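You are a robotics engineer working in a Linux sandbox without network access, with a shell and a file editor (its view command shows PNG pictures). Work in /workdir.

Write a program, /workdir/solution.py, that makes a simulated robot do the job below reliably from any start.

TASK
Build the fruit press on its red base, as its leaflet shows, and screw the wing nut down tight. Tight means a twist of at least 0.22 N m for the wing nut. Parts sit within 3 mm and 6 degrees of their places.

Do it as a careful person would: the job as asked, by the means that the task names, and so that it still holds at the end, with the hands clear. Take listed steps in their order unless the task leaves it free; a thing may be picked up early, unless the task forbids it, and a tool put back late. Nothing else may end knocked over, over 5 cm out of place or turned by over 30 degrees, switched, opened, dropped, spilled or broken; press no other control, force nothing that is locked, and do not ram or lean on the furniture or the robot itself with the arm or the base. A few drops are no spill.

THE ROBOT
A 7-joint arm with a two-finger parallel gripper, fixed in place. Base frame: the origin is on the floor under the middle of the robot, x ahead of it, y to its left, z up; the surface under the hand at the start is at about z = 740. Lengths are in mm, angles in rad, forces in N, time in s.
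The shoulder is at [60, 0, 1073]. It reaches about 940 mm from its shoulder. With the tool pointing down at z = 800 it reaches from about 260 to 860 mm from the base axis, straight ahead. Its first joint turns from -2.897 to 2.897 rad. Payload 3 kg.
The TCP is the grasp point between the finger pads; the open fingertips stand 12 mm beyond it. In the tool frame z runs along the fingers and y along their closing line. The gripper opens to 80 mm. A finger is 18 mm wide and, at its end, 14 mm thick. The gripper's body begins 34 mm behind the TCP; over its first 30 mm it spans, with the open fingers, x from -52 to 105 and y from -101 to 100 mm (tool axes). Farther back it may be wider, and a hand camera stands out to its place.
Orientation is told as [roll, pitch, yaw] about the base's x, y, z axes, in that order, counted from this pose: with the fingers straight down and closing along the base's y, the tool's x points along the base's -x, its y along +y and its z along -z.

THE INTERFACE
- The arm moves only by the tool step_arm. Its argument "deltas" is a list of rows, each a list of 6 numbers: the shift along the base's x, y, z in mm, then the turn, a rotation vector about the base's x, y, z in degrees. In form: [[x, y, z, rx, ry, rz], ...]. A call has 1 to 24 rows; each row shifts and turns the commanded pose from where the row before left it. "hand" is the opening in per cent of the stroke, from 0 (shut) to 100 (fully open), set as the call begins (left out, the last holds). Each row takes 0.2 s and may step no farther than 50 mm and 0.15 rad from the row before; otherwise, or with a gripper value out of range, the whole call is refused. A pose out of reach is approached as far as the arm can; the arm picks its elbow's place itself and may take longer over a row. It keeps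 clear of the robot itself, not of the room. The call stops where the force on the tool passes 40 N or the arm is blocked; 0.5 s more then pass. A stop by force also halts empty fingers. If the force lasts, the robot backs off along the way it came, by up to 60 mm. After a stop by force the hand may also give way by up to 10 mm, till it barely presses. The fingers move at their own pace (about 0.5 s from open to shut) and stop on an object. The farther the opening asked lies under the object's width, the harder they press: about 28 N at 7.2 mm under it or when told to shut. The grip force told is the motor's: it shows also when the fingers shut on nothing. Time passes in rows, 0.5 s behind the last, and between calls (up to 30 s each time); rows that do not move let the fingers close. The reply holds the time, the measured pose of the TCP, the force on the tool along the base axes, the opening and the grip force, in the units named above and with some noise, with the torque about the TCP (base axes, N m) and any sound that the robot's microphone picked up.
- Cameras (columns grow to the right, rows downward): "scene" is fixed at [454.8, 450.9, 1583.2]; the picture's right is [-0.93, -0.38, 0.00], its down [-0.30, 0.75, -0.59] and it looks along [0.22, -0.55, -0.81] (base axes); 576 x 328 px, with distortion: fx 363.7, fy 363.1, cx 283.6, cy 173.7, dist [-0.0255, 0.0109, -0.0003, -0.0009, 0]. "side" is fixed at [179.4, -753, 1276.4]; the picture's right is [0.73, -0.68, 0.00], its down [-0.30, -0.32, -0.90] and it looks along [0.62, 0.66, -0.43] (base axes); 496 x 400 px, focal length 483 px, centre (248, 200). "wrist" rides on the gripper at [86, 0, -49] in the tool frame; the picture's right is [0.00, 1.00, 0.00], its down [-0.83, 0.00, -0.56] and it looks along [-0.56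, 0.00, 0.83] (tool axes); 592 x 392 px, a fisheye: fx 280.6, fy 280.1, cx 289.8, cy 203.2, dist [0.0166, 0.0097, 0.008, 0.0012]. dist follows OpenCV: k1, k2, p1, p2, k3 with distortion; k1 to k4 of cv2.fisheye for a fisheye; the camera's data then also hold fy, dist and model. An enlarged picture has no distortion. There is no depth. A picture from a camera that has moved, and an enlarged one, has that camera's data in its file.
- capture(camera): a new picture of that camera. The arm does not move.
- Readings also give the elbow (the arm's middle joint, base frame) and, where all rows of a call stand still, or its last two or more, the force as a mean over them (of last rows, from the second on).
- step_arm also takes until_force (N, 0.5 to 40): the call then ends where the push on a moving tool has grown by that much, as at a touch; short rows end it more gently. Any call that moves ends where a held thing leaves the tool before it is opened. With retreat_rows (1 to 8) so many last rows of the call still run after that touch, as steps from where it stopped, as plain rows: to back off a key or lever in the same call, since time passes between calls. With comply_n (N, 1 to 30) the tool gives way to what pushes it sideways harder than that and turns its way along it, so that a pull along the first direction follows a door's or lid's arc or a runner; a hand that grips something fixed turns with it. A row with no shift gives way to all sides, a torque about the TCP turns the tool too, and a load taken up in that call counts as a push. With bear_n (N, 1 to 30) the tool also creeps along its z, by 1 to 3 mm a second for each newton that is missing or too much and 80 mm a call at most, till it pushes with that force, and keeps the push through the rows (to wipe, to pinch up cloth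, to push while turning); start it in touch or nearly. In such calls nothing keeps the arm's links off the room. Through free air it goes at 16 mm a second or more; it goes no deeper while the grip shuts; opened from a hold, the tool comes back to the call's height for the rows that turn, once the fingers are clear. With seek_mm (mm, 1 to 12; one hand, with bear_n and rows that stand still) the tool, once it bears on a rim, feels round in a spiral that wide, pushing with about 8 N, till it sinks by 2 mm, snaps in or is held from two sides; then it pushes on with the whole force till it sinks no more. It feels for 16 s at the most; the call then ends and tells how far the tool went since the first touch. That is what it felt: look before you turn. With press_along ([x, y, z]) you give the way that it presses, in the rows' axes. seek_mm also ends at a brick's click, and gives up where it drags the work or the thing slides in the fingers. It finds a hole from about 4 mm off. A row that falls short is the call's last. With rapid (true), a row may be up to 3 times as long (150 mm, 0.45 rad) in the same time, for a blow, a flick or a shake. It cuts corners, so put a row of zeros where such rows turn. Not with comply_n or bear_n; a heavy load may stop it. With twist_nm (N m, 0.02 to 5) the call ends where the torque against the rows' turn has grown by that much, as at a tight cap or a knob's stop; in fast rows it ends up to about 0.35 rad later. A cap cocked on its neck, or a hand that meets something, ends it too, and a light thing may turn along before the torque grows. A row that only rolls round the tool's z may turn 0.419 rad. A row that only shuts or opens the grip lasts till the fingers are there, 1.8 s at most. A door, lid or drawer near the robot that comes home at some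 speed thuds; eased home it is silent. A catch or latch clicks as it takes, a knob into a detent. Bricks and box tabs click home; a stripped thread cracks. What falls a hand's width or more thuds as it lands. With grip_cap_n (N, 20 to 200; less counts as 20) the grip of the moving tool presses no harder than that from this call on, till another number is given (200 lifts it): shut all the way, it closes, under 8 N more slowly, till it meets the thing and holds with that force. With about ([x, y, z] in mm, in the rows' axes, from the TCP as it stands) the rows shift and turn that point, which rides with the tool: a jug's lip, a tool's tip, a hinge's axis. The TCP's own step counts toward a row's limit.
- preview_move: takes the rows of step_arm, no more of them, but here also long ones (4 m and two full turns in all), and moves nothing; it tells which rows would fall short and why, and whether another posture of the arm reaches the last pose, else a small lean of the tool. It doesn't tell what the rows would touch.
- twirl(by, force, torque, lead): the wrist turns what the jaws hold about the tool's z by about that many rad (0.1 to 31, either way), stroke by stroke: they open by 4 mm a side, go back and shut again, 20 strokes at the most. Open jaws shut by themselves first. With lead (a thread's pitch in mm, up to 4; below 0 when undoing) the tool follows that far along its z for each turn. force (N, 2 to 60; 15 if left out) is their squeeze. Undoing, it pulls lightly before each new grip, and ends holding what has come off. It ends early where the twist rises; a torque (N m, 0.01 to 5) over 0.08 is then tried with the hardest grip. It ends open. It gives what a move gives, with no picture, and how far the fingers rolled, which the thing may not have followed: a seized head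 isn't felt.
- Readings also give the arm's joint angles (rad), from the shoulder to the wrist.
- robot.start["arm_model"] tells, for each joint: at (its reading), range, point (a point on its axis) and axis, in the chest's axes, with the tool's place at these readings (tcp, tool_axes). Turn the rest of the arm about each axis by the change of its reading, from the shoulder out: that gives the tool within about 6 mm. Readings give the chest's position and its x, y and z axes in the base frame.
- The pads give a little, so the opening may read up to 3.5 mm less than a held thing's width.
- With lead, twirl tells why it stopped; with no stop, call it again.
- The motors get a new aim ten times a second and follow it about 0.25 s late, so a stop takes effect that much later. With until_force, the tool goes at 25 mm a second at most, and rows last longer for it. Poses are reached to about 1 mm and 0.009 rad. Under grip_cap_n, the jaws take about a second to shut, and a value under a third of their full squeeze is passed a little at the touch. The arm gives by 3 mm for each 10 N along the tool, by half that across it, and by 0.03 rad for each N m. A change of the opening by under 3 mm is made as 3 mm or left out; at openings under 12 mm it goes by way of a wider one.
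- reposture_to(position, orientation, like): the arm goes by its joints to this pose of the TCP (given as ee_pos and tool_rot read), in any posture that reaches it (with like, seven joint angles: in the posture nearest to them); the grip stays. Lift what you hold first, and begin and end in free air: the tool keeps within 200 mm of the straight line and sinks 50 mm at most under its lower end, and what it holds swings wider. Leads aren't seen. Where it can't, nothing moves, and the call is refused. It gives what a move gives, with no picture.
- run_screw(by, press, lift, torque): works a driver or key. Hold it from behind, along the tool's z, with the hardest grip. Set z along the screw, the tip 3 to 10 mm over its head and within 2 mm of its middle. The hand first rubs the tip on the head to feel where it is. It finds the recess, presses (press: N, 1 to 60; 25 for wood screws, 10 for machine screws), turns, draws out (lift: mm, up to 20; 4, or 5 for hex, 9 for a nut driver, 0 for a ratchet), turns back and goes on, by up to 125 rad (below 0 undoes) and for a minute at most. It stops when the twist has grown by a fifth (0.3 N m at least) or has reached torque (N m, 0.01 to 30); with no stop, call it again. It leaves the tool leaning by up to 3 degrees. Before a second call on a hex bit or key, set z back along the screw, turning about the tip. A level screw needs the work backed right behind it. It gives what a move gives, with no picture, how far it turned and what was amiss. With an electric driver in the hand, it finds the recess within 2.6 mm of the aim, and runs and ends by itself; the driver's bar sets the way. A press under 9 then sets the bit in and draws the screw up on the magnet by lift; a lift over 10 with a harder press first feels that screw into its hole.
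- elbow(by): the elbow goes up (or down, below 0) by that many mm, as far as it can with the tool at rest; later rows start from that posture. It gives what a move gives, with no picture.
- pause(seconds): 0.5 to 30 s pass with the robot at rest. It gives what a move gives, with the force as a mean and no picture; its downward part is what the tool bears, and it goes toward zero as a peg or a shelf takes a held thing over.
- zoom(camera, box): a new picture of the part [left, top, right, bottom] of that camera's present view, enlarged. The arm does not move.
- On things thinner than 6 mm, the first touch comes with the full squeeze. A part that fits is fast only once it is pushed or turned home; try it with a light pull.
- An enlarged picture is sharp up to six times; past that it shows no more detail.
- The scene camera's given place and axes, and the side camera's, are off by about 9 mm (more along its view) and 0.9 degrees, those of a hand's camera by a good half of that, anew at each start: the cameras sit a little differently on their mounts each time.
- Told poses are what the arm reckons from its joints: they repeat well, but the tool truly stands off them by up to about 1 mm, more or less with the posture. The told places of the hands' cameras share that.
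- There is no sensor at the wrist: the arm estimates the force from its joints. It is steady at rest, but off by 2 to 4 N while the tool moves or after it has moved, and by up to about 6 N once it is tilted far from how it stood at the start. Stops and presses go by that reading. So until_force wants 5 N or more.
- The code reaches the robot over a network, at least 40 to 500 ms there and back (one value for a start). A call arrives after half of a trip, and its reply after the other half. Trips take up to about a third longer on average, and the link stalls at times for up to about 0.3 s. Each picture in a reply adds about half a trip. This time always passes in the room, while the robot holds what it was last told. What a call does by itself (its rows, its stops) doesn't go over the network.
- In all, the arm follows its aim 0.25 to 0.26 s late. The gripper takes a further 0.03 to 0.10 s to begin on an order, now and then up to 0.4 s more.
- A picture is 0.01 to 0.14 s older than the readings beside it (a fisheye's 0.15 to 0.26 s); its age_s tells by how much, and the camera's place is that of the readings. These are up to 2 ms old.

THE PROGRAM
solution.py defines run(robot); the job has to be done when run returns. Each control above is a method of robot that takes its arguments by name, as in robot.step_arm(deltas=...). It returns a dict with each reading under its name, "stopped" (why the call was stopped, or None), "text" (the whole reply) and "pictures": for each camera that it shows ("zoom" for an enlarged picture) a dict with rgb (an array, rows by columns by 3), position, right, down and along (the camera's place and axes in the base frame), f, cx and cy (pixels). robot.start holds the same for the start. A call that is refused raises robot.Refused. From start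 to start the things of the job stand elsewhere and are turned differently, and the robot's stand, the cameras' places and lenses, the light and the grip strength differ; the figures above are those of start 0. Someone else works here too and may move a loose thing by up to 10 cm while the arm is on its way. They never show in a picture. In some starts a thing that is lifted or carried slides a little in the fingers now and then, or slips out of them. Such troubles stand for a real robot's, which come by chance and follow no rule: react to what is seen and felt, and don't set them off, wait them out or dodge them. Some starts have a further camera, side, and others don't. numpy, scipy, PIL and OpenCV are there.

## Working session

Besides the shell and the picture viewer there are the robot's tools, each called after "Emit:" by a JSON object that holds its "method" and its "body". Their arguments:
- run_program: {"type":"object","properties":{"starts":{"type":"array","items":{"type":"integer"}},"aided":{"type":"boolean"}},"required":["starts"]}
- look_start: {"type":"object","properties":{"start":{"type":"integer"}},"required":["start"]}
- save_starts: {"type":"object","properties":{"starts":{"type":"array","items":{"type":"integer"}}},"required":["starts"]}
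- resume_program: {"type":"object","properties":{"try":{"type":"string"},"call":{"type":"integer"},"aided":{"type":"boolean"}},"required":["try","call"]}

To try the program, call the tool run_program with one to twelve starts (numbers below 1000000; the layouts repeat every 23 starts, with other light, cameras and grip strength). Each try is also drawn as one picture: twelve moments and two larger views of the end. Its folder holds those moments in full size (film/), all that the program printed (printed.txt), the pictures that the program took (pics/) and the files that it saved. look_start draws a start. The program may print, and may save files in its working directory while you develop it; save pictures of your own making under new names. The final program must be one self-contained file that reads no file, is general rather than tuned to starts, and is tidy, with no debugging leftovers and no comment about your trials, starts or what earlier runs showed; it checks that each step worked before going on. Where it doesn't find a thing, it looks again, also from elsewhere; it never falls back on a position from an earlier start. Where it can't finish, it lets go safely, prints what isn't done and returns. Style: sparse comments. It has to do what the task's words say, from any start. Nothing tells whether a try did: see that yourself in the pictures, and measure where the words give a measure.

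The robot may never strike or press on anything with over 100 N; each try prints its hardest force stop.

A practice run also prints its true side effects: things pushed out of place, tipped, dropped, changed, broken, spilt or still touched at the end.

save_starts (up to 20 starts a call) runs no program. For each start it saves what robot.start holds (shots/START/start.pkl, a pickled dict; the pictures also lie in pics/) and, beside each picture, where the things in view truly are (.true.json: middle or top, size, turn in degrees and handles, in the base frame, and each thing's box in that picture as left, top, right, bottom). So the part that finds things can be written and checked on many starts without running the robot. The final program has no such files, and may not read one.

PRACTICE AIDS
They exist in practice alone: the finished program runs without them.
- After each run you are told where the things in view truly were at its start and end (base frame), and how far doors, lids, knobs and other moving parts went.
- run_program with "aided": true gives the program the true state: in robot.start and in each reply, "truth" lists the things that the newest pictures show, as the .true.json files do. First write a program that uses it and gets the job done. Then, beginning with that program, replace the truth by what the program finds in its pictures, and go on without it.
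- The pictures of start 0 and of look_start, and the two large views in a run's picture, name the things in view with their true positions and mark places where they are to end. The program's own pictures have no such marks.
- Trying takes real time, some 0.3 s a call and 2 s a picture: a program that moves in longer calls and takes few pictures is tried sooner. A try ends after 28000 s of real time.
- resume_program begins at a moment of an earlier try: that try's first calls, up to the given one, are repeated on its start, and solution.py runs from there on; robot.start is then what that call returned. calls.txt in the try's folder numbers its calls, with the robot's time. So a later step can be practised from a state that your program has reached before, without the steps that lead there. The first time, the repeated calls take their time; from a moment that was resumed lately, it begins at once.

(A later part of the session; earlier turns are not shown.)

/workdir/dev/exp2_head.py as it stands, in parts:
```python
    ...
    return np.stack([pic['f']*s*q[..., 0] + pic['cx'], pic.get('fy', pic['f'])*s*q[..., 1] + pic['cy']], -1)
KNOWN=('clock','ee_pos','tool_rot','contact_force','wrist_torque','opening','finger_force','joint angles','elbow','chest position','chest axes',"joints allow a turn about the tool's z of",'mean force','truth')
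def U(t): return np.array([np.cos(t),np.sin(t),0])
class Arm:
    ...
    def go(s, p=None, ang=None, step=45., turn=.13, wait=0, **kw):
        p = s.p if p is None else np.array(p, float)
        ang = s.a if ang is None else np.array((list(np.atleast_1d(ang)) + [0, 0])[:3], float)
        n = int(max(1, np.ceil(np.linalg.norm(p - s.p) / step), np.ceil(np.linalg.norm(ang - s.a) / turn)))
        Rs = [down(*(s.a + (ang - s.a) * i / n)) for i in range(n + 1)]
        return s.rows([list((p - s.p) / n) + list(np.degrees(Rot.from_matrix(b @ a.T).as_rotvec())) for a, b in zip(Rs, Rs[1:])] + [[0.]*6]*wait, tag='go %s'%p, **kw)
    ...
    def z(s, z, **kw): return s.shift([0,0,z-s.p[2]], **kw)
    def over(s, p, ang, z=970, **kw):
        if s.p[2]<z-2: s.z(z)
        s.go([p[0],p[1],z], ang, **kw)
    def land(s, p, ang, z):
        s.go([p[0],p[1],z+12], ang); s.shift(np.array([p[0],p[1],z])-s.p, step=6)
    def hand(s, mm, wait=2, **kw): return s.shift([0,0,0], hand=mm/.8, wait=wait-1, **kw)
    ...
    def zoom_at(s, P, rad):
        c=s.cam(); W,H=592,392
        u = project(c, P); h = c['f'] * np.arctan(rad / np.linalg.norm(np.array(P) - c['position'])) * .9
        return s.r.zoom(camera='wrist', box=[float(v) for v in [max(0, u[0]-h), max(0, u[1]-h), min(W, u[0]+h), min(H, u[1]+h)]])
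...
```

```bash
cd /workdir; grep -n -A1 "RETRY\|MOVED\|NOTE" runs/012_start1/printed.txt | cut -c1-170; grep "^\[{" runs/012_start1/printed.txt | python3 -c "
import sys
for l in sys.stdin: print([(t['centre'],t['yaw'],t['tilt'],t.get('foot_top_z')) for t in eval(l)])"; ls runs/012_start1/pics | grep zoom.png | tr '\n' ' '
```

```text
18:   NOTE ['stops so far: 1, the hardest at 40 N', 'stopped in row 1: the force on the tool passed its limit at 40 N (the readings are from after the stop); the commande
19-shift at [ 379.8 -284.   755.9] [0.0, 0.007, 0.002] F [-0.1, 0.7, 3.4] [-0.01, 0.04, 0.12] op 21.4 23.4 t 32.8
20:   NOTE ['stops so far: 1, the hardest at 40 N']
21-shift at [ 379.5 -283.9  796. ] [0.0, 0.007, 0.002] F [0.5, -0.9, -2.4] [0.04, -0.02, -0.1] op 21.4 22.7 t 34.7
22:   NOTE ['stops so far: 1, the hardest at 40 N']
23-shift at [ 379.3 -284.2  959.9] [0.0, 0.009, 0.004] F [1.3, -0.4, -3.8] [-0.03, 0.04, -0.03] op 21.4 22.5 t 36.4
24:   NOTE ['stops so far: 1, the hardest at 40 N']
25-go [ 611.06 -150.34  960.  ] at [ 612.2 -149.7  960.1] [-0.003, 0.0, 0.002] F [-0.3, 0.2, -1.7] [0.02, 0.03, 0.06] op 21.4 22.3 t 38.6
26:   NOTE ['stops so far: 1, the hardest at 40 N']
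27-go [ 611.06 -150.34  942.  ] at [ 610.6 -150.9  942.7] [0.005, -0.002, -0.003] F [0.7, -0.9, -2.2] [-0.02, 0.08, 0.0] op 21.4 23.0 t 39.7
28:   NOTE ['stops so far: 1, the hardest at 40 N']
29-shift at [ 611.4 -150.   929.6] [0.005, -0.002, -0.005] F [0.1, 0.0, -2.4] [-0.01, -0.09, -0.09] op 21.4 22.3 t 41.3
30:   NOTE ['stops so far: 1, the hardest at 40 N']
31-shift at [ 611.6 -150.5  872.1] [0.005, -0.002, -0.005] F [0.1, 0.6, 0.1] [-0.09, 0.09, 0.12] op 21.4 22.7 t 46.5
32:   NOTE ['heard: thud', 'stops so far: 1, the hardest at 40 N']
33-shift at [ 611.5 -150.5  872.3] [0.005, -0.002, -0.005] F [0.8, 0.4, 0.9] [-0.13, 0.07, 0.12] op 26.4 0.1 t 48.0
34:   NOTE ['stops so far: 1, the hardest at 40 N']
35-shift at [ 610.7 -150.5  960.4] [0.005, -0.003, -0.005] F [-0.3, 0.6, -0.5] [0.08, -0.08, 0.1] op 26.4 0.1 t 49.4
36:   NOTE ['stops so far: 1, the hardest at 40 N']
37-shift at [ 610.8 -150.2  969.6] [0.005, -0.002, -0.005] F [0.5, -0.2, -1.9] [0.08, 0.06, 0.01] op 26.4 0.0 t 51.1
38:   NOTE ['stops so far: 1, the hardest at 40 N']
39-go [600.91  61.2  970.  ] at [600.8  61.5 970.1] [-0.613, 0.002, -0.003] F [0.0, -0.6, -2.1] [0.08, -0.17, 0.01] op 26.4 0.2 t 53.0
40:   NOTE ['stops so far: 1, the hardest at 40 N']
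41-go [600.91  61.2  870.  ] at [601.   61.3 870.3] [-0.609, -0.003, 0.004] F [1.1, -0.2, -0.7] [0.08, -0.04, 0.0] op 26.4 0.1 t 54.5
42:   NOTE ['stops so far: 1, the hardest at 40 N']
43-shift at [601.1  61.  851. ] [-0.609, -0.003, 0.004] F [-0.2, 0.0, -1.5] [0.17, -0.18, -0.01] op 26.4 0.0 t 56.3
44:   NOTE ['stops so far: 1, the hardest at 40 N']
45-shift at [600.8  61.2 847.2] [-0.609, -0.003, 0.004] F [0.9, 0.6, -0.7] [0.16, -0.08, 0.13] op 26.4 0.1 t 57.4
46:   NOTE ['stops so far: 1, the hardest at 40 N']
47-shift at [599.8  60.4 846. ] [-0.609, -0.003, 0.004] F [1.7, 0.7, -1.5] [0.13, 0.06, 0.15] op 26.4 0.1 t 58.5
48:   NOTE ['stops so far: 1, the hardest at 40 N']
49-shift at [600.8  61.3 846. ] [-0.607, -0.004, 0.004] F [-0.1, 0.9, -0.9] [0.08, -0.19, 0.13] op 26.4 0.2 t 59.7
50:   NOTE ['stops so far: 1, the hardest at 40 N']
51-shift at [601.4  60.1 845.9] [-0.609, -0.004, 0.003] F [-1.0, 0.9, -1.4] [0.05, -0.25, 0.13] op 26.4 0.1 t 60.8
52:   NOTE ['stops so far: 1, the hardest at 40 N']
53-shift at [601.6  60.2 829. ] [-0.609, -0.004, 0.003] F [0.2, -0.1, 0.1] [0.21, -0.18, 0.18] op 26.4 0.0 t 63.5
54:   NOTE ['stops so far: 1, the hardest at 40 N']
55-shift at [601.5  60.2 829.1] [-0.609, -0.004, 0.003] F [0.2, -0.5, 0.4] [0.24, -0.17, 0.18] op 21.6 23.4 t 65.0
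56:   NOTE ['stops so far: 1, the hardest at 40 N']
57-shift at [600.4  60.4 859.4] [-0.609, -0.004, 0.003] F [0.1, -0.6, -2.7] [0.15, -0.13, 0.01] op 21.6 23.0 t 67.1
58:   NOTE ['stops so far: 1, the hardest at 40 N']
59-shift at [ 600.2   60.5 1010.6] [-0.607, -0.004, 0.002] F [0.5, -0.4, -1.5] [0.04, 0.01, 0.15] op 21.6 22.6 t 68.8
60:   NOTE ['stops so far: 1, the hardest at 40 N']
61-go [ 565.06 -150.34 1010.  ] at [ 565.5 -150.7 1009.7] [-0.002, 0.003, 0.0] F [0.5, -0.4, -1.4] [0.07, -0.04, -0.03] op 21.6 23.5 t 70.8
62:   NOTE ['stops so far: 1, the hardest at 40 N']
63-go [ 565.06 -150.34  884.  ] at [ 566.4 -150.6  884.4] [0.003, -0.003, 0.002] F [0.2, -0.1, 0.5] [0.02, -0.1, -0.06] op 21.6 23.0 t 72.3
64:   NOTE ['stops so far: 1, the hardest at 40 N']
65-shift at [ 564.3 -150.5  871.4] [0.003, -0.002, 0.002] F [1.0, 0.2, -1.1] [-0.02, -0.01, -0.01] op 21.6 22.9 t 73.8
66:   NOTE ['stops so far: 1, the hardest at 40 N']
67-shift at [ 564.9 -150.3  856.9] [0.003, -0.002, 0.0] F [0.6, -1.1, -0.1] [0.2, -0.11, -0.02] op 21.6 22.7 t 77.0
68:   NOTE ['stops so far: 1, the hardest at 40 N']
69-shift at [ 564.5 -150.   856.8] [0.003, -0.002, 0.0] F [-0.4, -0.4, -1.4] [0.19, -0.13, -0.03] op 26.4 0.1 t 78.5
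70:   NOTE ['stops so far: 1, the hardest at 40 N']
71-shift at [ 564.4 -150.   900.6] [0.003, -0.003, 0.0] F [-0.8, -0.6, -1.9] [0.08, -0.13, -0.13] op 26.4 0.0 t 80.4
72:   NOTE ['stops so far: 1, the hardest at 40 N']
73-shift at [ 564.2 -149.7  969.6] [0.003, -0.003, 0.0] F [0.1, -0.5, -0.8] [0.03, -0.1, -0.09] op 26.4 0.0 t 81.8
74:   NOTE ['stops so far: 1, the hardest at 40 N']
75-go [622.7   92.33 970.  ] at [622.5  92.9 970.2] [-0.613, 0.001, -0.003] F [-0.1, -1.1, -1.1] [-0.01, -0.15, -0.03] op 26.4 0.1 t 83.9
76:   NOTE ['stops so far: 1, the hardest at 40 N']
77-go [622.7   92.33 870.  ] at [623.5  91.3 870.7] [-0.613, 0.004, 0.005] F [-0.1, -0.4, -0.7] [-0.03, -0.17, 0.07] op 26.4 0.0 t 85.4
78:   NOTE ['stops so far: 1, the hardest at 40 N']
79-shift at [622.4  91.9 849.9] [-0.613, 0.004, 0.005] F [0.9, -0.5, -1.5] [0.17, 0.04, 0.09] op 26.4 0.0 t 87.2
80:   NOTE ['stops so far: 1, the hardest at 40 N']
81-shift at [622.3  91.7 847.2] [-0.613, 0.004, 0.005] F [0.9, 0.5, -1.0] [0.09, 0.02, 0.05] op 26.4 0.1 t 88.3
82:   NOTE ['stops so far: 1, the hardest at 40 N']
83-shift at [622.3  91.7 846.1] [-0.613, 0.004, 0.005] F [1.4, -0.2, -0.3] [0.19, 0.04, 0.1] op 26.4 0.0 t 89.4
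84:   NOTE ['stops so far: 1, the hardest at 40 N']
85-shift at [622.3  91.7 846.1] [-0.613, 0.004, 0.005] F [1.3, -0.3, -0.3] [0.21, 0.04, 0.1] op 26.4 0.0 t 90.5
86:   NOTE ['stops so far: 1, the hardest at 40 N']
87-shift at [623.2  92.3 846.1] [-0.613, 0.004, 0.005] F [0.3, 0.4, -0.7] [0.09, -0.03, 0.02] op 26.4 0.1 t 91.7
88:   NOTE ['stops so far: 1, the hardest at 40 N']
89-shift at [622.2  92.6 845.8] [-0.613, 0.004, 0.005] F [0.5, 0.2, -1.4] [0.18, -0.04, 0.02] op 26.4 0.1 t 92.8
90:   NOTE ['stops so far: 1, the hardest at 40 N']
91-shift at [622.4  92.3 828.9] [-0.613, 0.004, 0.005] F [1.2, 0.3, 0.0] [0.06, 0.11, -0.01] op 26.4 0.0 t 95.5
92:   NOTE ['stops so far: 1, the hardest at 40 N']
93-shift at [622.3  92.3 829. ] [-0.613, 0.004, 0.005] F [1.2, 0.4, 0.0] [0.04, 0.11, -0.02] op 21.6 23.2 t 97.1
94:   NOTE ['stops so far: 1, the hardest at 40 N']
95-shift at [622.   92.2 859.6] [-0.613, 0.004, 0.005] F [0.6, -0.8, -2.5] [0.23, -0.06, -0.18] op 21.6 23.2 t 99.2
96:   NOTE ['stops so far: 1, the hardest at 40 N']
97-shift at [ 622.    92.7 1010.4] [-0.613, 0.005, 0.004] F [0.6, 0.9, -1.6] [-0.05, 0.01, -0.09] op 21.6 22.8 t 100.9
98:   NOTE ['stops so far: 1, the hardest at 40 N']
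99-go [ 596.85 -194.09 1010.  ] at [ 596.2 -194.2 1010.2] [1.257, 0.0, 0.002] F [0.6, 1.0, -2.4] [-0.15, 0.12, 0.02] op 21.6 23.2 t 105.1
100:   NOTE ['stops so far: 1, the hardest at 40 N']
101-go [ 596.85 -194.09  884.  ] at [ 596.8 -194.5  884.6] [1.257, 0.0, -0.002] F [0.4, -0.6, -1.1] [0.29, -0.05, 0.0] op 21.6 23.4 t 106.7
102:   NOTE ['stops so far: 1, the hardest at 40 N']
103-shift at [ 597.6 -194.   871.4] [1.257, 0.0, 0.002] F [0.5, -0.3, -1.0] [0.13, 0.16, 0.22] op 21.6 22.7 t 108.2
104:   NOTE ['stops so far: 1, the hardest at 40 N']
105-shift at [ 597.3 -193.7  856.4] [1.257, 0.0, 0.002] F [-0.1, 0.2, -0.7] [0.03, 0.04, 0.27] op 21.6 22.8 t 111.3
106:   NOTE ['stops so far: 1, the hardest at 40 N']
107-shift at [ 597.3 -193.7  856.7] [1.257, 0.0, 0.002] F [-0.2, 0.2, -0.6] [0.04, 0.04, 0.26] op 26.4 0.0 t 112.6
108:   NOTE ['stops so far: 1, the hardest at 40 N']
109-shift at [ 596.8 -193.4  900.6] [1.257, 0.0, 0.002] F [0.4, -0.2, -2.2] [0.06, -0.1, 0.03] op 26.4 0.0 t 114.5
110:   NOTE ['stops so far: 1, the hardest at 40 N']
111-shift at [ 596.5 -193.7  969.7] [1.257, 0.0, 0.002] F [0.3, 0.6, -1.5] [-0.01, -0.12, -0.1] op 26.4 0.0 t 115.8
112:   NOTE ['stops so far: 1, the hardest at 40 N']
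113-go [644.48 123.47 970.  ] at [645.2 122.  969.7] [-0.614, -0.003, -0.005] F [-0.7, -1.1, -0.7] [0.08, -0.05, 0.03] op 26.4 0.0 t 119.7
114:   NOTE ['stops so far: 1, the hardest at 40 N']
115-go [644.48 123.47 870.  ] at [644.9 124.2 870.9] [-0.601, -0.002, 0.004] F [0.8, 1.0, 0.1] [0.1, 0.06, 0.05] op 26.4 0.1 t 121.2
116:   NOTE ['stops so far: 1, the hardest at 40 N']
117-shift at [644.  123.2 851. ] [-0.601, -0.003, 0.004] F [1.4, 0.6, -1.2] [0.03, 0.09, 0.03] op 26.4 0.1 t 123.0
118:   NOTE ['stops so far: 1, the hardest at 40 N']
119-shift at [644.  123.3 846.8] [-0.601, -0.002, 0.004] F [-0.5, 0.4, -0.7] [-0.03, -0.06, -0.05] op 26.4 0.1 t 124.1
120:   NOTE ['stops so far: 1, the hardest at 40 N']
121-shift at [644.3 123.4 828.6] [-0.601, -0.002, 0.004] F [-0.5, 0.6, 0.4] [-0.07, 0.05, -0.02] op 26.4 0.0 t 126.8
122:   NOTE ['stops so far: 1, the hardest at 40 N']
123-shift at [644.2 123.3 828.7] [-0.601, -0.002, 0.004] F [-0.5, 0.4, 0.5] [-0.07, 0.06, -0.02] op 21.6 23.1 t 128.3
124:   NOTE ['stops so far: 1, the hardest at 40 N']
125-shift at [643.8 123.5 859.7] [-0.601, -0.002, 0.004] F [-0.4, -0.8, -3.6] [0.11, -0.13, -0.07] op 21.6 22.9 t 130.4
126:   NOTE ['stops so far: 1, the hardest at 40 N']
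127-shift at [ 643.8  123.8 1009.8] [-0.601, -0.002, 0.002] F [0.3, 0.2, -1.2] [0.13, -0.18, 0.03] op 21.6 23.1 t 132.2
128:   NOTE ['stops so far: 1, the hardest at 40 N']
129-go [ 648.27 -177.38 1010.  ] at [ 648.8 -176.9 1010.2] [2.503, 0.002, 0.0] F [0.5, 0.5, -1.2] [-0.1, -0.03, -0.08] op 21.6 23.0 t 137.9
130:   NOTE ['stops so far: 1, the hardest at 40 N']
131-go [ 648.27 -177.38  884.  ] at [ 648.4 -177.2  883.3] [2.52, 0.002, 0.0] F [-0.1, 0.5, -1.7] [-0.06, 0.02, 0.1] op 21.6 23.3 t 139.6
132:   NOTE ['stops so far: 1, the hardest at 40 N']
133-shift at [ 648.3 -177.7  872.2] [2.518, 0.0, 0.0] F [0.7, 0.6, -0.8] [0.0, 0.12, 0.17] op 21.6 23.1 t 140.9
134:   NOTE ['stops so far: 1, the hardest at 40 N', "stopped in row 8: the force on the tool changed by as much as was asked; the commanded pose now lies on the row's li
135-shift at [ 648.8 -177.6  864.5] [2.518, 0.002, 0.0] F [0.6, 0.2, -1.4] [-0.01, -0.01, 0.07] op 21.6 22.6 t 144.0
136:   NOTE ['stops so far: 1, the hardest at 40 N']
137-shift at [ 648.7 -177.6  864.5] [2.518, 0.002, 0.0] F [0.6, 0.2, -1.5] [-0.01, -0.03, 0.07] op 26.4 0.1 t 145.3
138:   NOTE ['stops so far: 1, the hardest at 40 N']
139-shift at [ 648.1 -177.4  900.4] [2.518, 0.002, 0.0] F [-0.1, 0.6, -2.5] [-0.11, -0.1, -0.09] op 26.4 0.0 t 147.1
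140:   NOTE ['stops so far: 1, the hardest at 40 N']
141-shift at [ 648.  -177.7  970.1] [2.518, 0.002, 0.0] F [0.9, 0.5, -1.8] [0.0, 0.15, -0.1] op 26.4 0.1 t 148.4
142:   NOTE ['stops so far: 1, the hardest at 40 N']
143:   NOTE ['stops so far: 1, the hardest at 40 N']
144-go [666.27 154.6  970.  ] at [665.8 154.8 969.6] [-0.614, 0.0, 0.002] F [0.2, -0.2, -1.3] [0.06, -0.15, -0.11] op 26.4 0.0 t 155.2
145:   NOTE ['stops so far: 1, the hardest at 40 N']
146-go [666.27 154.6  870.  ] at [666.1 154.9 870.3] [-0.611, 0.0, 0.004] F [0.2, -0.9, -0.1] [0.13, -0.12, 0.0] op 26.4 0.1 t 156.8
147:   NOTE ['stops so far: 1, the hardest at 40 N']
148-shift at [666.4 154.  850.8] [-0.611, 0.001, -0.003] F [0.7, 1.4, -1.6] [-0.09, 0.18, 0.05] op 26.4 0.0 t 158.6
149:   NOTE ['stops so far: 1, the hardest at 40 N']
150-shift at [666.4 154.1 847.3] [-0.611, 0.001, -0.003] F [0.8, 0.8, -1.1] [-0.05, 0.16, 0.11] op 26.4 0.1 t 159.8
151:   NOTE ['stops so far: 1, the hardest at 40 N']
152-shift at [665.5 155.  846.2] [-0.611, 0.001, -0.003] F [0.3, -0.3, -0.3] [0.08, 0.1, 0.1] op 26.4 0.0 t 160.9
153:   NOTE ['stops so far: 1, the hardest at 40 N']
154-shift at [666.2 153.9 845.2] [-0.611, 0.001, -0.003] F [-0.7, -0.3, -0.1] [0.01, 0.04, 0.1] op 26.4 0.1 t 162.1
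155:   NOTE ['stops so far: 1, the hardest at 40 N']
156-shift at [666.2 153.8 829.6] [-0.611, 0.001, -0.003] F [-0.4, -0.6, 1.3] [0.06, -0.12, 0.1] op 26.4 0.1 t 164.8
157:   NOTE ['stops so far: 1, the hardest at 40 N']
158-shift at [666.1 153.8 829.7] [-0.611, 0.001, -0.003] F [-0.3, -0.6, 1.3] [0.06, -0.12, 0.09] op 21.6 23.2 t 166.3
159:   NOTE ['stops so far: 1, the hardest at 40 N']
160-shift at [665.6 154.2 859.2] [-0.611, 0.001, -0.003] F [2.1, 1.4, -3.1] [-0.11, 0.28, -0.18] op 21.6 22.8 t 168.4
161:   NOTE ['stops so far: 1, the hardest at 40 N']
162-shift at [ 665.5  153.8 1009.8] [-0.611, 0.003, -0.005] F [0.5, -0.4, -0.9] [-0.01, -0.04, 0.06] op 21.6 22.7 t 170.1
163:   NOTE ['stops so far: 1, the hardest at 40 N']
164-go [ 648.27 -123.3  1010.  ] at [ 649.2 -123.2 1009.9] [0.625, -0.004, 0.003] F [0.8, 1.0, -1.4] [-0.06, 0.13, -0.04] op 21.6 23.3 t 173.3
165:   NOTE ['stops so far: 1, the hardest at 40 N']
166-go [ 648.27 -123.3   884.  ] at [ 648.4 -123.2  884.7] [0.637, 0.0, -0.005] F [0.7, 0.3, -1.2] [0.1, 0.11, -0.1] op 21.6 22.7 t 174.8
167:   NOTE ['stops so far: 1, the hardest at 40 N']
168-shift at [ 648.4 -123.1  871.3] [0.637, 0.0, -0.004] F [0.2, -0.5, -1.2] [0.2, 0.06, 0.07] op 21.6 22.9 t 176.3
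169:   NOTE ['stops so far: 1, the hardest at 40 N']
170-shift at [ 648.3 -123.1  857.4] [0.635, 0.0, -0.004] F [2.2, -0.2, -0.9] [-0.3, -0.04, -0.03] op 21.6 22.9 t 179.4
171:   NOTE ['stops so far: 1, the hardest at 40 N']
172-shift at [ 648.4 -123.3  857.3] [0.635, 0.0, -0.002] F [0.3, 0.4, -1.1] [-0.09, -0.03, -0.01] op 26.4 0.0 t 180.9
173:   NOTE ['stops so far: 1, the hardest at 40 N']
174-shift at [ 647.9 -123.2  899.6] [0.635, 0.0, -0.002] F [0.3, -0.8, -1.9] [0.16, -0.16, -0.01] op 26.4 0.0 t 182.8
175:   NOTE ['stops so far: 1, the hardest at 40 N']
176-shift at [ 648.1 -123.   970.3] [0.635, 0.0, -0.002] F [-0.2, 0.4, -2.2] [-0.01, -0.1, 0.06] op 26.4 0.1 t 184.2
177:   NOTE ['stops so far: 1, the hardest at 40 N']
178-go [688.06 185.74 970.  ] at [688.5 185.4 970.4] [-0.618, 0.002, -0.005] F [1.2, 0.6, -0.4] [-0.12, 0.08, 0.12] op 26.4 0.1 t 187.1
179:   NOTE ['stops so far: 1, the hardest at 40 N']
180-go [688.06 185.74 870.  ] at [688.7 185.7 870.6] [-0.604, 0.0, 0.007] F [0.6, 2.0, -0.9] [-0.13, 0.06, 0.0] op 26.4 0.1 t 188.6
181:   NOTE ['stops so far: 1, the hardest at 40 N']
182-shift at [687.  185.7 849.9] [-0.604, 0.0, 0.006] F [0.1, 0.7, -1.3] [0.08, 0.03, 0.02] op 26.4 0.1 t 190.4
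183:   NOTE ['stops so far: 1, the hardest at 40 N']
184-shift at [688.4 185.6 847. ] [-0.604, 0.0, 0.006] F [0.4, -1.1, -0.8] [0.27, 0.02, 0.11] op 26.4 0.1 t 191.6
185:   NOTE ['stops so far: 1, the hardest at 40 N']
186-shift at [687.6 185.5 846.4] [-0.604, 0.0, 0.007] F [0.7, -0.9, -0.9] [0.18, 0.07, 0.06] op 26.4 0.0 t 192.7
187:   NOTE ['stops so far: 1, the hardest at 40 N']
188-shift at [688.  185.4 828.7] [-0.604, 0.0, 0.005] F [0.7, 0.4, 1.1] [0.14, -0.08, 0.14] op 26.4 0.1 t 195.4
< truncated lines 172-367 >
... hardest at 40 N']
385-go [ 558.7 -309.5  807. ] at [ 558.6 -309.8  806.5] [0.005, -0.002, 0.002] F [0.3, -0.1, -1.8] [0.09, -0.14, 0.13] op 50.2 0.0 t 383.9
386:   NOTE ['stops so far: 1, the hardest at 40 N']
387-shift at [ 559.2 -310.   795.4] [0.005, -0.004, 0.0] F [0.7, -1.1, -0.7] [0.14, -0.09, 0.16] op 50.2 0.0 t 385.2
388:   NOTE ['stops so far: 1, the hardest at 40 N']
389-shift at [ 559.2 -310.   765.5] [0.005, -0.004, 0.0] F [-0.4, 0.9, -0.1] [-0.07, -0.13, 0.25] op 50.2 0.1 t 388.6
390:   NOTE ['stops so far: 1, the hardest at 40 N']
391-shift at [ 559.1 -310.1  765.4] [0.005, -0.004, 0.0] F [-0.4, 0.9, -0.1] [-0.08, -0.13, 0.27] op 28.8 23.1 t 390.1
392:   NOTE ['stops so far: 1, the hardest at 40 N']
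393-shift at [ 558.8 -309.8  804.2] [0.005, -0.004, 0.002] F [1.3, -0.8, -0.6] [0.04, 0.01, 0.02] op 28.8 23.0 t 391.8
394:   NOTE ['stops so far: 1, the hardest at 40 N']
395-shift at [ 558.7 -309.5  959.7] [0.005, -0.004, 0.002] F [1.5, 0.1, -2.0] [0.14, 0.06, 0.05] op 28.8 23.4 t 393.5
396:   NOTE ['stops so far: 1, the hardest at 40 N']
397-go [ 611.06 -150.34  960.  ] at [ 611.8 -149.9  960.5] [0.003, 0.002, -0.004] F [-0.8, -0.8, -0.1] [0.12, -0.06, 0.01] op 28.8 23.1 t 395.3
398:   NOTE ['stops so far: 1, the hardest at 40 N']
399-go [ 611.06 -150.34  942.  ] at [ 610.2 -151.7  942. ] [-0.005, 0.002, -0.004] F [0.5, 0.2, -0.6] [0.12, 0.07, 0.21] op 28.8 23.5 t 396.4
400:   NOTE ['stops so far: 1, the hardest at 40 N']
401-shift at [ 611.7 -149.4  930.3] [-0.005, 0.002, -0.004] F [1.0, 1.5, -0.7] [-0.06, 0.05, 0.14] op 28.8 23.0 t 397.9
402:   NOTE ['stops so far: 1, the hardest at 40 N']
403-shift at [ 611.7 -149.8  872.2] [-0.005, 0.002, -0.004] F [0.3, -0.6, -2.3] [0.08, -0.14, 0.15] op 28.8 22.7 t 403.4
404:   NOTE ['stops so far: 1, the hardest at 40 N']
405-shift at [ 611.6 -149.8  872.1] [-0.005, 0.002, -0.004] F [0.2, -0.5, -1.8] [0.06, -0.14, 0.15] op 33.6 0.0 t 404.9
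406:   NOTE ['stops so far: 1, the hardest at 40 N']
407-shift at [ 611.6 -149.2  959.6] [-0.005, 0.0, -0.004] F [-0.3, -0.6, -1.8] [0.04, 0.01, -0.06] op 33.6 0.0 t 406.2
--
409:   NOTE ['stops so far: 1, the hardest at 40 N']
410-shift at [ 611.4 -149.5  969.8] [-0.005, 0.002, -0.004] F [0.2, -0.5, -2.4] [0.07, 0.08, -0.1] op 33.6 0.1 t 408.5
411:   NOTE ['stops so far: 1, the hardest at 40 N']
412-go [408.1 -52.9 970. ] at [407.9 -52.6 969.9] [0.0, -0.007, 0.002] F [1.7, 0.9, -1.0] [0.1, 0.13, -0.04] op 39.6 0.0 t 410.6
413:   NOTE ['stops so far: 1, the hardest at 40 N']
414-go [408.1 -52.9 787. ] at [408.2 -53.7 787.2] [-0.002, 0.0, 0.005] F [0.7, 0.1, -1.9] [-0.1, -0.06, 0.13] op 39.6 0.0 t 412.6
415:   NOTE ['stops so far: 1, the hardest at 40 N']
416-shift at [408.  -52.5 774.9] [-0.002, 0.0, 0.004] F [0.1, -0.4, -0.4] [0.14, -0.1, 0.16] op 39.6 0.1 t 414.2
417:   NOTE ['stops so far: 1, the hardest at 40 N']
418-shift at [408.2 -52.7 757. ] [-0.002, 0.0, 0.004] F [1.3, -0.1, 0.1] [0.0, 0.11, 0.13] op 39.6 0.1 t 415.8
419:   NOTE ['stops so far: 1, the hardest at 40 N']
420-shift at [408.1 -52.6 757.1] [-0.002, 0.0, 0.004] F [1.2, -0.3, 0.1] [0.02, 0.13, 0.13] op 0.0 17.6 t 417.3
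421:   NOTE ['stops so far: 1, the hardest at 40 N']
422-shift at [408.2 -52.4 800.1] [-0.002, 0.0, 0.004] F [-0.1, 0.4, -2.7] [-0.07, -0.1, -0.11] op 0.0 18.1 t 419.2
423:   NOTE ['stops so far: 1, the hardest at 40 N']
424-shift at [408.7 -52.1 960.1] [-0.003, 0.004, 0.003] F [0.3, 0.2, -0.9] [0.2, -0.19, 0.03] op 0.0 17.6 t 421.8
425:   NOTE ['stops so far: 1, the hardest at 40 N']
426-go [ 611.06 -103.84  960.  ] at [ 612.5 -103.3  960.2] [0.002, 0.004, 0.004] F [0.8, -0.4, -1.3] [0.1, 0.11, 0.19] op 0.0 18.0 t 423.7
427:   NOTE ['stops so far: 1, the hardest at 40 N']
428-go [ 611.06 -103.84  942.  ] at [ 610.2 -104.6  942.1] [0.002, -0.007, -0.005] F [0.9, 0.3, -1.7] [-0.02, 0.17, 0.28] op 0.0 17.9 t 424.9
429:   NOTE ['stops so far: 1, the hardest at 40 N']
430-shift at [ 610.6 -103.7  930. ] [0.002, -0.007, -0.005] F [2.1, -0.2, 1.0] [0.02, 0.33, 0.22] op 0.0 18.4 t 426.5
431:   NOTE ['stops so far: 1, the hardest at 40 N']
432-shift at [ 610.8 -103.2  867.6] [0.002, -0.007, -0.005] F [0.4, 1.3, 2.3] [0.0, -0.1, 0.21] op 0.0 18.7 t 432.2
433:   NOTE ['stops so far: 1, the hardest at 40 N']
434-shift at [ 610.8 -103.3  866.6] [0.002, -0.005, -0.005] F [-0.4, 1.5, -0.1] [-0.05, -0.18, 0.19] op 24.0 0.1 t 434.4
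435:   NOTE ['stops so far: 1, the hardest at 40 N']
436-shift at [ 610.5 -102.7  959.7] [0.002, -0.007, -0.005] F [1.5, -0.3, -1.6] [0.04, 0.13, 0.07] op 24.0 0.0 t 435.9
437:   NOTE ['stops so far: 1, the hardest at 40 N']
438-shift at [ 610.6 -103.1  970.2] [0.004, -0.007, -0.005] F [0.9, 0.3, -2.2] [-0.08, 0.01, -0.07] op 24.0 0.0 t 437.1
439:   NOTE ['stops so far: 1, the hardest at 40 N']
440-go [ 611.06 -150.34  970.  ] at [ 610.8 -150.2  970.3] [-0.003, -0.002, 0.002] F [1.2, 0.2, -1.7] [-0.07, 0.08, 0.03] op 79.8 0.1 t 438.9
--
442:   NOTE ['stops so far: 1, the hardest at 40 N']
443-shift at [ 611.6 -150.4  890. ] [-0.003, 0.0, 0.002] F [0.9, 0.9, -0.5] [-0.2, 0.07, -0.02] op 79.8 0.0 t 441.4
444:   NOTE ['stops so far: 1, the hardest at 40 N']
445-shift at [ 611.4 -150.2  869.1] [-0.003, -0.002, 0.002] F [2.5, 0.0, -1.0] [0.1, 0.18, 0.01] op 79.8 0.2 t 444.5
446:   NOTE ['stops so far: 1, the hardest at 40 N']
447-shift at [ 611.1 -150.4  969.6] [-0.003, -0.002, 0.0] F [1.3, 0.8, -2.0] [0.03, 0.13, -0.01] op 79.8 0.1 t 446.0
448:   NOTE ['stops so far: 1, the hardest at 40 N']
449-go [ 655.9 -457.5  970. ] at [ 656.2 -457.5  971. ] [-0.002, 0.003, 0.003] F [0.8, 2.5, -2.5] [-0.26, 0.0, 0.02] op 69.8 0.1 t 449.1
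450:   NOTE ['stops so far: 1, the hardest at 40 N']
451-go [ 655.9 -457.5  800. ] at [ 654.9 -458.3  799.4] [-0.002, 0.001, -0.002] F [0.1, 1.1, -1.0] [0.0, 0.03, 0.05] op 69.8 0.0 t 451.6
452:   NOTE ['stops so far: 1, the hardest at 40 N']
453-shift at [ 656.3 -457.   788.2] [-0.003, -0.001, 0.0] F [1.0, 0.5, -1.5] [-0.14, 0.04, 0.15] op 69.8 0.0 t 452.9
454:   NOTE ['stops so far: 1, the hardest at 40 N']
455-shift at [ 655.7 -457.2  757.6] [-0.003, 0.001, -0.002] F [1.5, 0.2, -0.1] [0.0, -0.16, 0.28] op 69.8 0.1 t 456.2
456:   NOTE ['stops so far: 1, the hardest at 40 N']
457-shift at [ 655.9 -457.1  757.8] [-0.003, 0.001, -0.002] F [1.7, 0.3, -0.1] [-0.01, -0.14, 0.29] op 47.2 22.6 t 457.7
458:   NOTE ['stops so far: 1, the hardest at 40 N']
459-shift at [ 655.4 -457.1  797.5] [-0.002, 0.001, -0.002] F [0.3, 0.0, -2.2] [-0.16, -0.18, 0.0] op 47.2 22.8 t 459.6
460:   NOTE ['stops so far: 1, the hardest at 40 N']
461-shift at [ 656.1 -456.8  960.2] [-0.002, 0.001, -0.002] F [0.5, 1.2, -1.6] [-0.22, -0.13, 0.05] op 47.2 23.2 t 461.4
462:   NOTE ['stops so far: 1, the hardest at 40 N']
463-go [ 611.06 -150.34  960.  ] at [ 610.9 -150.4  960.1] [0.002, 0.002, 0.0] F [0.6, 1.3, -1.0] [-0.16, -0.07, 0.12] op 47.2 22.7 t 463.8
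464:   NOTE ['stops so far: 1, the hardest at 40 N']
465-go [ 611.06 -150.34  942.  ] at [ 611.5 -151.   941.7] [0.002, 0.002, 0.002] F [-0.3, 0.3, -0.5] [0.04, -0.13, 0.06] op 47.2 23.2 t 464.9
466:   NOTE ['stops so far: 1, the hardest at 40 N']
467-shift at [ 611.3 -149.8  930.7] [0.004, 0.002, 0.002] F [-0.2, -0.1, -0.6] [-0.02, -0.08, 0.06] op 47.2 22.6 t 466.2
468:   NOTE ['stops so far: 1, the hardest at 40 N']
469-shift at [ 611.5 -150.   872.5] [0.004, 0.002, 0.002] F [1.5, 0.7, 0.1] [-0.09, 0.06, 0.21] op 47.2 23.4 t 471.7
470:   NOTE ['stops so far: 1, the hardest at 40 N']
471-shift at [ 611.5 -149.9  872.6] [0.004, 0.002, 0.002] F [1.4, 0.7, 0.3] [-0.09, 0.07, 0.21] op 52.0 0.0 t 473.2
472:   NOTE ['stops so far: 1, the hardest at 40 N']
473-shift at [ 611.6 -149.7  959.7] [0.004, 0.0, 0.0] F [0.4, 0.7, -1.1] [-0.08, -0.12, 0.02] op 52.0 0.0 t 474.6
474:   NOTE ['stops so far: 1, the hardest at 40 N']
475-shift at [ 611.2 -150.1  969. ] [0.004, 0.002, 0.002] F [1.4, 1.3, -2.2] [-0.02, 0.0, -0.13] op 52.0 0.1 t 476.3
476:   NOTE ['stops so far: 1, the hardest at 40 N']
477-go [ 450. -380.  970.] at [ 450.1 -379.9  971. ] [-0.002, -0.002, 0.004] F [0.9, 0.7, -0.7] [-0.01, -0.09, 0.04] op 70.0 0.0 t 478.6
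478:   NOTE ['stops so far: 1, the hardest at 40 N']
479-go [ 450. -380.  800.] at [ 450.6 -379.3  799.9] [0.0, -0.002, -0.002] F [1.8, -1.0, 0.4] [0.13, 0.11, -0.02] op 70.0 0.1 t 480.4
480:   NOTE ['stops so far: 1, the hardest at 40 N']
481-shift at [ 449.7 -380.   788.1] [0.0, -0.003, -0.003] F [0.4, 0.1, -0.9] [0.08, -0.05, 0.14] op 70.0 0.1 t 481.7
482:   NOTE ['stops so far: 1, the hardest at 40 N']
483-shift at [ 449.7 -380.3  757.5] [-0.002, -0.003, -0.003] F [1.5, -0.2, -0.6] [-0.06, -0.04, 0.14] op 70.0 0.1 t 485.0
484:   NOTE ['stops so far: 1, the hardest at 40 N']
485-shift at [ 449.6 -380.3  757.7] [-0.002, -0.003, -0.003] F [1.4, -0.2, -0.7] [-0.04, -0.05, 0.14] op 46.8 23.0 t 486.5
486:   NOTE ['stops so far: 1, the hardest at 40 N']
487-shift at [ 449.2 -379.9  797.8] [0.0, -0.003, -0.003] F [1.4, -0.3, -2.1] [0.03, 0.1, 0.12] op 46.8 22.6 t 488.4
488:   NOTE ['stops so far: 1, the hardest at 40 N']
489-shift at [ 449.6 -379.7  960. ] [0.0, -0.002, -0.003] F [0.1, 0.8, -0.7] [0.16, -0.15, -0.06] op 46.8 22.6 t 490.2
490:   NOTE ['stops so far: 1, the hardest at 40 N']
491-go [ 611.06 -150.34  960.  ] at [ 610.9 -151.3  960.4] [0.0, -0.003, -0.003] F [0.9, 0.3, -0.7] [0.0, 0.08, 0.03] op 46.8 23.1 t 493.3
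492:   NOTE ['stops so far: 1, the hardest at 40 N']
493-go [ 611.06 -150.34  942.  ] at [ 611.5 -148.7  941.7] [0.0, 0.0, -0.002] F [0.6, -1.0, -0.6] [0.25, -0.13, 0.07] op 46.8 23.0 t 495.1
494:   NOTE ['stops so far: 1, the hardest at 40 N']
495-shift at [ 610.6 -150.6  930.5] [0.0, 0.0, -0.002] F [0.9, 1.5, -1.1] [-0.06, -0.04, 0.13] op 46.8 23.3 t 496.5
496:   NOTE ['stops so far: 1, the hardest at 40 N']
497-shift at [ 611.6 -150.8  872.6] [-0.002, 0.0, -0.002] F [1.2, -0.8, -0.5] [0.05, 0.07, 0.18] op 46.8 23.0 t 502.0
498:   NOTE ['stops so far: 1, the hardest at 40 N']
499-shift at [ 611.6 -150.7  872.6] [0.0, 0.0, -0.002] F [1.3, -0.9, -0.2] [0.07, 0.09, 0.18] op 51.6 0.0 t 503.5
500:   NOTE ['stops so far: 1, the hardest at 40 N']
501-shift at [ 611.2 -150.4  960.1] [0.0, 0.003, -0.002] F [0.8, 0.0, -1.3] [-0.04, -0.05, 0.12] op 51.6 0.0 t 504.8
502:   NOTE ['stops so far: 1, the hardest at 40 N']
503-shift at [ 611.1 -150.9  969.4] [0.0, 0.005, -0.002] F [0.0, 1.8, -0.9] [-0.15, -0.06, 0.01] op 51.6 0.1 t 506.5
504:   NOTE ['stops so far: 1, the hardest at 40 N']
505-go [ 518.8 -473.8  970. ] at [ 519.4 -474.   970.2] [0.003, -0.005, 0.003] F [1.5, -0.2, -0.7] [0.04, 0.15, 0.13] op 51.6 0.1 t 509.1
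506:   NOTE ['stops so far: 1, the hardest at 40 N']
507-go [ 518.8 -473.8  796. ] at [ 518.9 -474.2  796.3] [-0.007, 0.005, -0.002] F [1.7, 1.4, -0.4] [-0.01, 0.09, -0.05] op 51.6 0.1 t 510.8
508:   NOTE ['stops so far: 1, the hardest at 40 N']
509-shift at [ 518.5 -473.9  783.8] [-0.007, 0.005, -0.002] F [1.5, 0.8, -0.2] [-0.06, 0.05, 0.12] op 51.6 0.0 t 512.3
510:   NOTE ['stops so far: 1, the hardest at 40 N']
511-shift at [ 518.  -473.8  754.3] [-0.007, 0.005, -0.002] F [1.4, 0.2, -0.3] [0.06, 0.06, 0.1] op 51.6 0.0 t 515.7
512:   NOTE ['stops so far: 1, the hardest at 40 N']
513-shift at [ 518.1 -473.5  754.1] [-0.007, 0.005, -0.002] F [1.4, 0.3, -0.3] [0.05, 0.07, 0.09] op 28.6 22.9 t 517.2
514:   NOTE ['stops so far: 1, the hardest at 40 N']
515-shift at [ 518.2 -473.7  794. ] [-0.007, 0.005, -0.002] F [0.6, 1.2, -3.4] [-0.05, -0.09, -0.04] op 28.6 23.5 t 518.9
516:   NOTE ['stops so far: 1, the hardest at 40 N']
517-shift at [ 518.3 -473.   960.4] [-0.007, 0.005, -0.002] F [0.3, -0.3, -1.6] [0.11, 0.2, 0.05] op 28.6 23.1 t 520.7
518:   NOTE ['stops so far: 1, the hardest at 40 N']
519-go [ 611.06 -150.34  960.  ] at [ 610.8 -151.2  960.1] [0.0, 0.0, -0.004] F [0.1, -0.1, -3.1] [-0.05, -0.16, -0.06] op 28.6 22.4 t 523.2
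520:   NOTE ['stops so far: 1, the hardest at 40 N']
521-go [ 611.06 -150.34  942.  ] at [ 611.8 -150.9  941.9] [0.0, -0.005, 0.004] F [0.8, 0.3, -0.2] [-0.02, 0.13, 0.01] op 28.6 22.7 t 524.4
522:   NOTE ['stops so far: 1, the hardest at 40 N']
523-shift at [ 610.7 -150.3  929.7] [0.002, -0.004, 0.002] F [0.1, 0.3, -0.4] [-0.16, 0.01, 0.06] op 28.6 23.3 t 525.7
524:   NOTE ['stops so far: 1, the hardest at 40 N', "stopped in row 19: the force on the tool changed by as much as was asked; the commanded pose now lies on the row's l
525-shift at [ 610.5 -150.1  874.1] [0.002, -0.004, 0.002] F [0.2, 0.6, 1.8] [-0.17, -0.11, 0.19] op 28.6 23.3 t 531.3
526:   NOTE ['stops so far: 1, the hardest at 40 N']
527-shift at [ 610.4 -150.1  874.1] [0.002, -0.004, 0.002] F [0.2, 0.5, 1.9] [-0.17, -0.1, 0.19] op 33.6 0.1 t 532.9
528:   NOTE ['stops so far: 1, the hardest at 40 N']
529-shift at [ 610.7 -150.1  959.6] [0.002, -0.005, 0.002] F [1.4, 0.0, -0.5] [0.11, 0.1, 0.11] op 33.6 0.0 t 534.2
530:   NOTE ['stops so far: 1, the hardest at 40 N']
531-shift at [ 610.5 -150.   970. ] [0.002, -0.004, 0.002] F [0.3, -0.2, -1.9] [-0.03, -0.08, -0.01] op 33.6 0.0 t 535.9
532:   NOTE ['stops so far: 1, the hardest at 40 N']
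533-go [422.8  73.6 970. ] at [422.5  73.9 970.2] [0.0, -0.007, 0.0] F [1.1, -0.7, -1.4] [0.29, -0.06, -0.15] op 80.0 0.1 t 538.2
534:   NOTE ['stops so far: 1, the hardest at 40 N']
535-go [422.8  73.6 800. ] at [424.   72.6 800.1] [0.0, 0.009, 0.002] F [-0.1, 0.4, -0.7] [0.11, -0.06, 0.04] op 80.0 0.1 t 539.9
[([596.0, -106.0, 812.0], 108.0, 0, [770.0, 855.0]), ([647.0, -123.0, 812.0], -144.0, 0, [770.0, 855.0]), ([647.0, -177.0, 812.0], -36.0, 0, [770.0, 855.0]), ([596.0, -193.0, 812.0], -108.0, 0, [770.0, 855.0]), ([564.0, -150.0, 812.0], -180.0, 0, [770.0, 855.0]), ([624.0, -106.0, 812.0], 72.0, 0, [770.0, 855.0]), ([656.0, -150.0, 812.0], 0.0, 0, [770.0, 855.0]), ([624.0, -194.0, 812.0], -72.0, 0, [770.0, 855.0]), ([573.0, -177.0, 812.0], -144.0, 0, [770.0, 855.0]), ([573.0, -123.0, 812.0], 144.0, 0, [770.0, 855.0])]
[([596.0, -106.0, 812.0], 108.0, 0, [770.0, 855.0]), ([647.0, -123.0, 812.0], -144.0, 0, [770.0, 855.0]), ([647.0, -177.0, 812.0], -36.0, 0, [770.0, 855.0]), ([596.0, -193.0, 812.0], -108.0, 0, [770.0, 855.0]), ([564.0, -150.0, 812.0], -180.0, 0, [770.0, 855.0]), ([624.0, -106.0, 812.0], 72.0, 0, [770.0, 855.0]), ([656.0, -150.0, 812.0], 0.0, 0, [770.0, 855.0]), ([624.0, -194.0, 812.0], -72.0, 0, [770.0, 855.0]), ([573.0, -177.0, 812.0], -144.0, 0, [770.0, 855.0]), ([573.0, -123.0, 812.0], 144.0, 0, [770.0, 855.0])]
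[([488.0, -84.0, 746.0], 173.0, 0, [740.0, 753.0])]
023_zoom.png 033_zoom.png 038_zoom.png 043_zoom.png 059_zoom.png 068_zoom.png 086_zoom.png 095_zoom.png 107_zoom.png 117_zoom.png 131_zoom.png 139_zoom.png 152_zoom.png 160_zoom.png 175_zoom.png 183_zoom.png 195_zoom.png 203_zoom.png 217_zoom.png 225_zoom.png 238_zoom.png 247_zoom.png 258_zoom.png 265_zoom.png 271_zoom.png 279_zoom.png 284_zoom.png 298_zoom.png 300_zoom.png 305_zoom.png 315_zoom.png 323_zoom.png 328_zoom.png 334_zoom.png 342_zoom.png 347_zoom.png 353_zoom.png 361_zoom.png 366_zoom.png 370_zoom.png 
```

```bash
cd /workdir; sed -n 15,18p runs/012_start1/printed.txt | cut -c1-400; grep -n " 419.2 s" runs/012_start1/calls.txt
sed -i "s/'mean force','truth')/'mean force','truth','stops so far')/" dev/exp2_head.py
cat dev/exp2_head.py > solution.py; cat >> solution.py <<'E'
import io, contextlib
def main(a):
    B = np.array([611.06,-150.34,784.2]); XY=np.eye(3)[:2]
    def ring(P,zg,op,name,yaw=0,pitch=0):
      with contextlib.redirect_stdout(io.StringIO()):
        a.over(P,yaw,hand=op/.8); a.land(P,(yaw,pitch),zg+30)
        a.z(zg,step=8,until_force=8); a.hand(0); a.z(zg+40,step=10)
        a.over(B,(0,pitch),z=960); a.land(B,(0,pitch),930)
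        a.z(875,step=3,until_force=8); a.hand(a.state['opening']+5); a.z(960); a.zoom_at(B+[0,0,70],70)
    H=np.array([488.8,-84.4,0])
    a.over(H+[0,46.5,0],0,hand=50,z=820)
    a.land(H+[0,46.5,0],0,775); a.z(756,step=8,until_force=8); a.hand(0); a.z(800,step=10)
    a.over(B+[0,46.5,0],0,z=960); a.land(B+[0,46.5,0],0,930); a.zoom_at(a.p+[0,-46,0],70); a.z(880); a.z(862,step=2,until_force=8); a.zoom_at(a.p+[0,-46,0],70); a.hand(24); a.z(960); a.over(B,0,hand=100); a.zoom_at(B+[0,0,70],70)
    print([t for t in a.r.capture(camera='wrist')['truth'] if 'hoop' in t['name']])
    a.z(890); a.z(869,step=2,until_force=8)
    print([t for t in a.r.capture(camera='wrist')['truth'] if 'hoop' in t['name']])
    ring([655.9,-457.5],758,70,'block')
    ring([450,-380],758,70,'block')
    ring([518.8,-473.8],754,50,'collar')
    a.over([422.8,73.6],0,hand=100); a.go([422.8,73.6,800],0); a.zoom_at([422.8,73.6,755],50)
E
```

```text
go [ 380.2 -284.1  798. ] at [ 380.9 -284.5  797.8] [0.0, 0.009, 0.004] F [0.3, 2.2, -1.6] [-0.16, -0.06, 0.03] op 39.8 0.0 t 27.1
shift at [ 379.7 -283.6  786.2] [0.0, 0.007, 0.002] F [0.3, 1.0, -2.4] [0.06, -0.04, 0.07] op 39.8 0.1 t 28.4
shift at [ 379.8 -284.1  755.8] [0.0, 0.009, 0.002] F [1.0, 0.7, -1.1] [-0.19, 0.0, 0.19] op 39.8 0.1 t 31.7
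   NOTE ['stops so far: 1, the hardest at 40 N', 'stopped in row 1: the force on the tool passed its limit at 40 N (the readings are from after the stop); the commanded pose is now the measured one']
251:251 419.2 s step_arm
```

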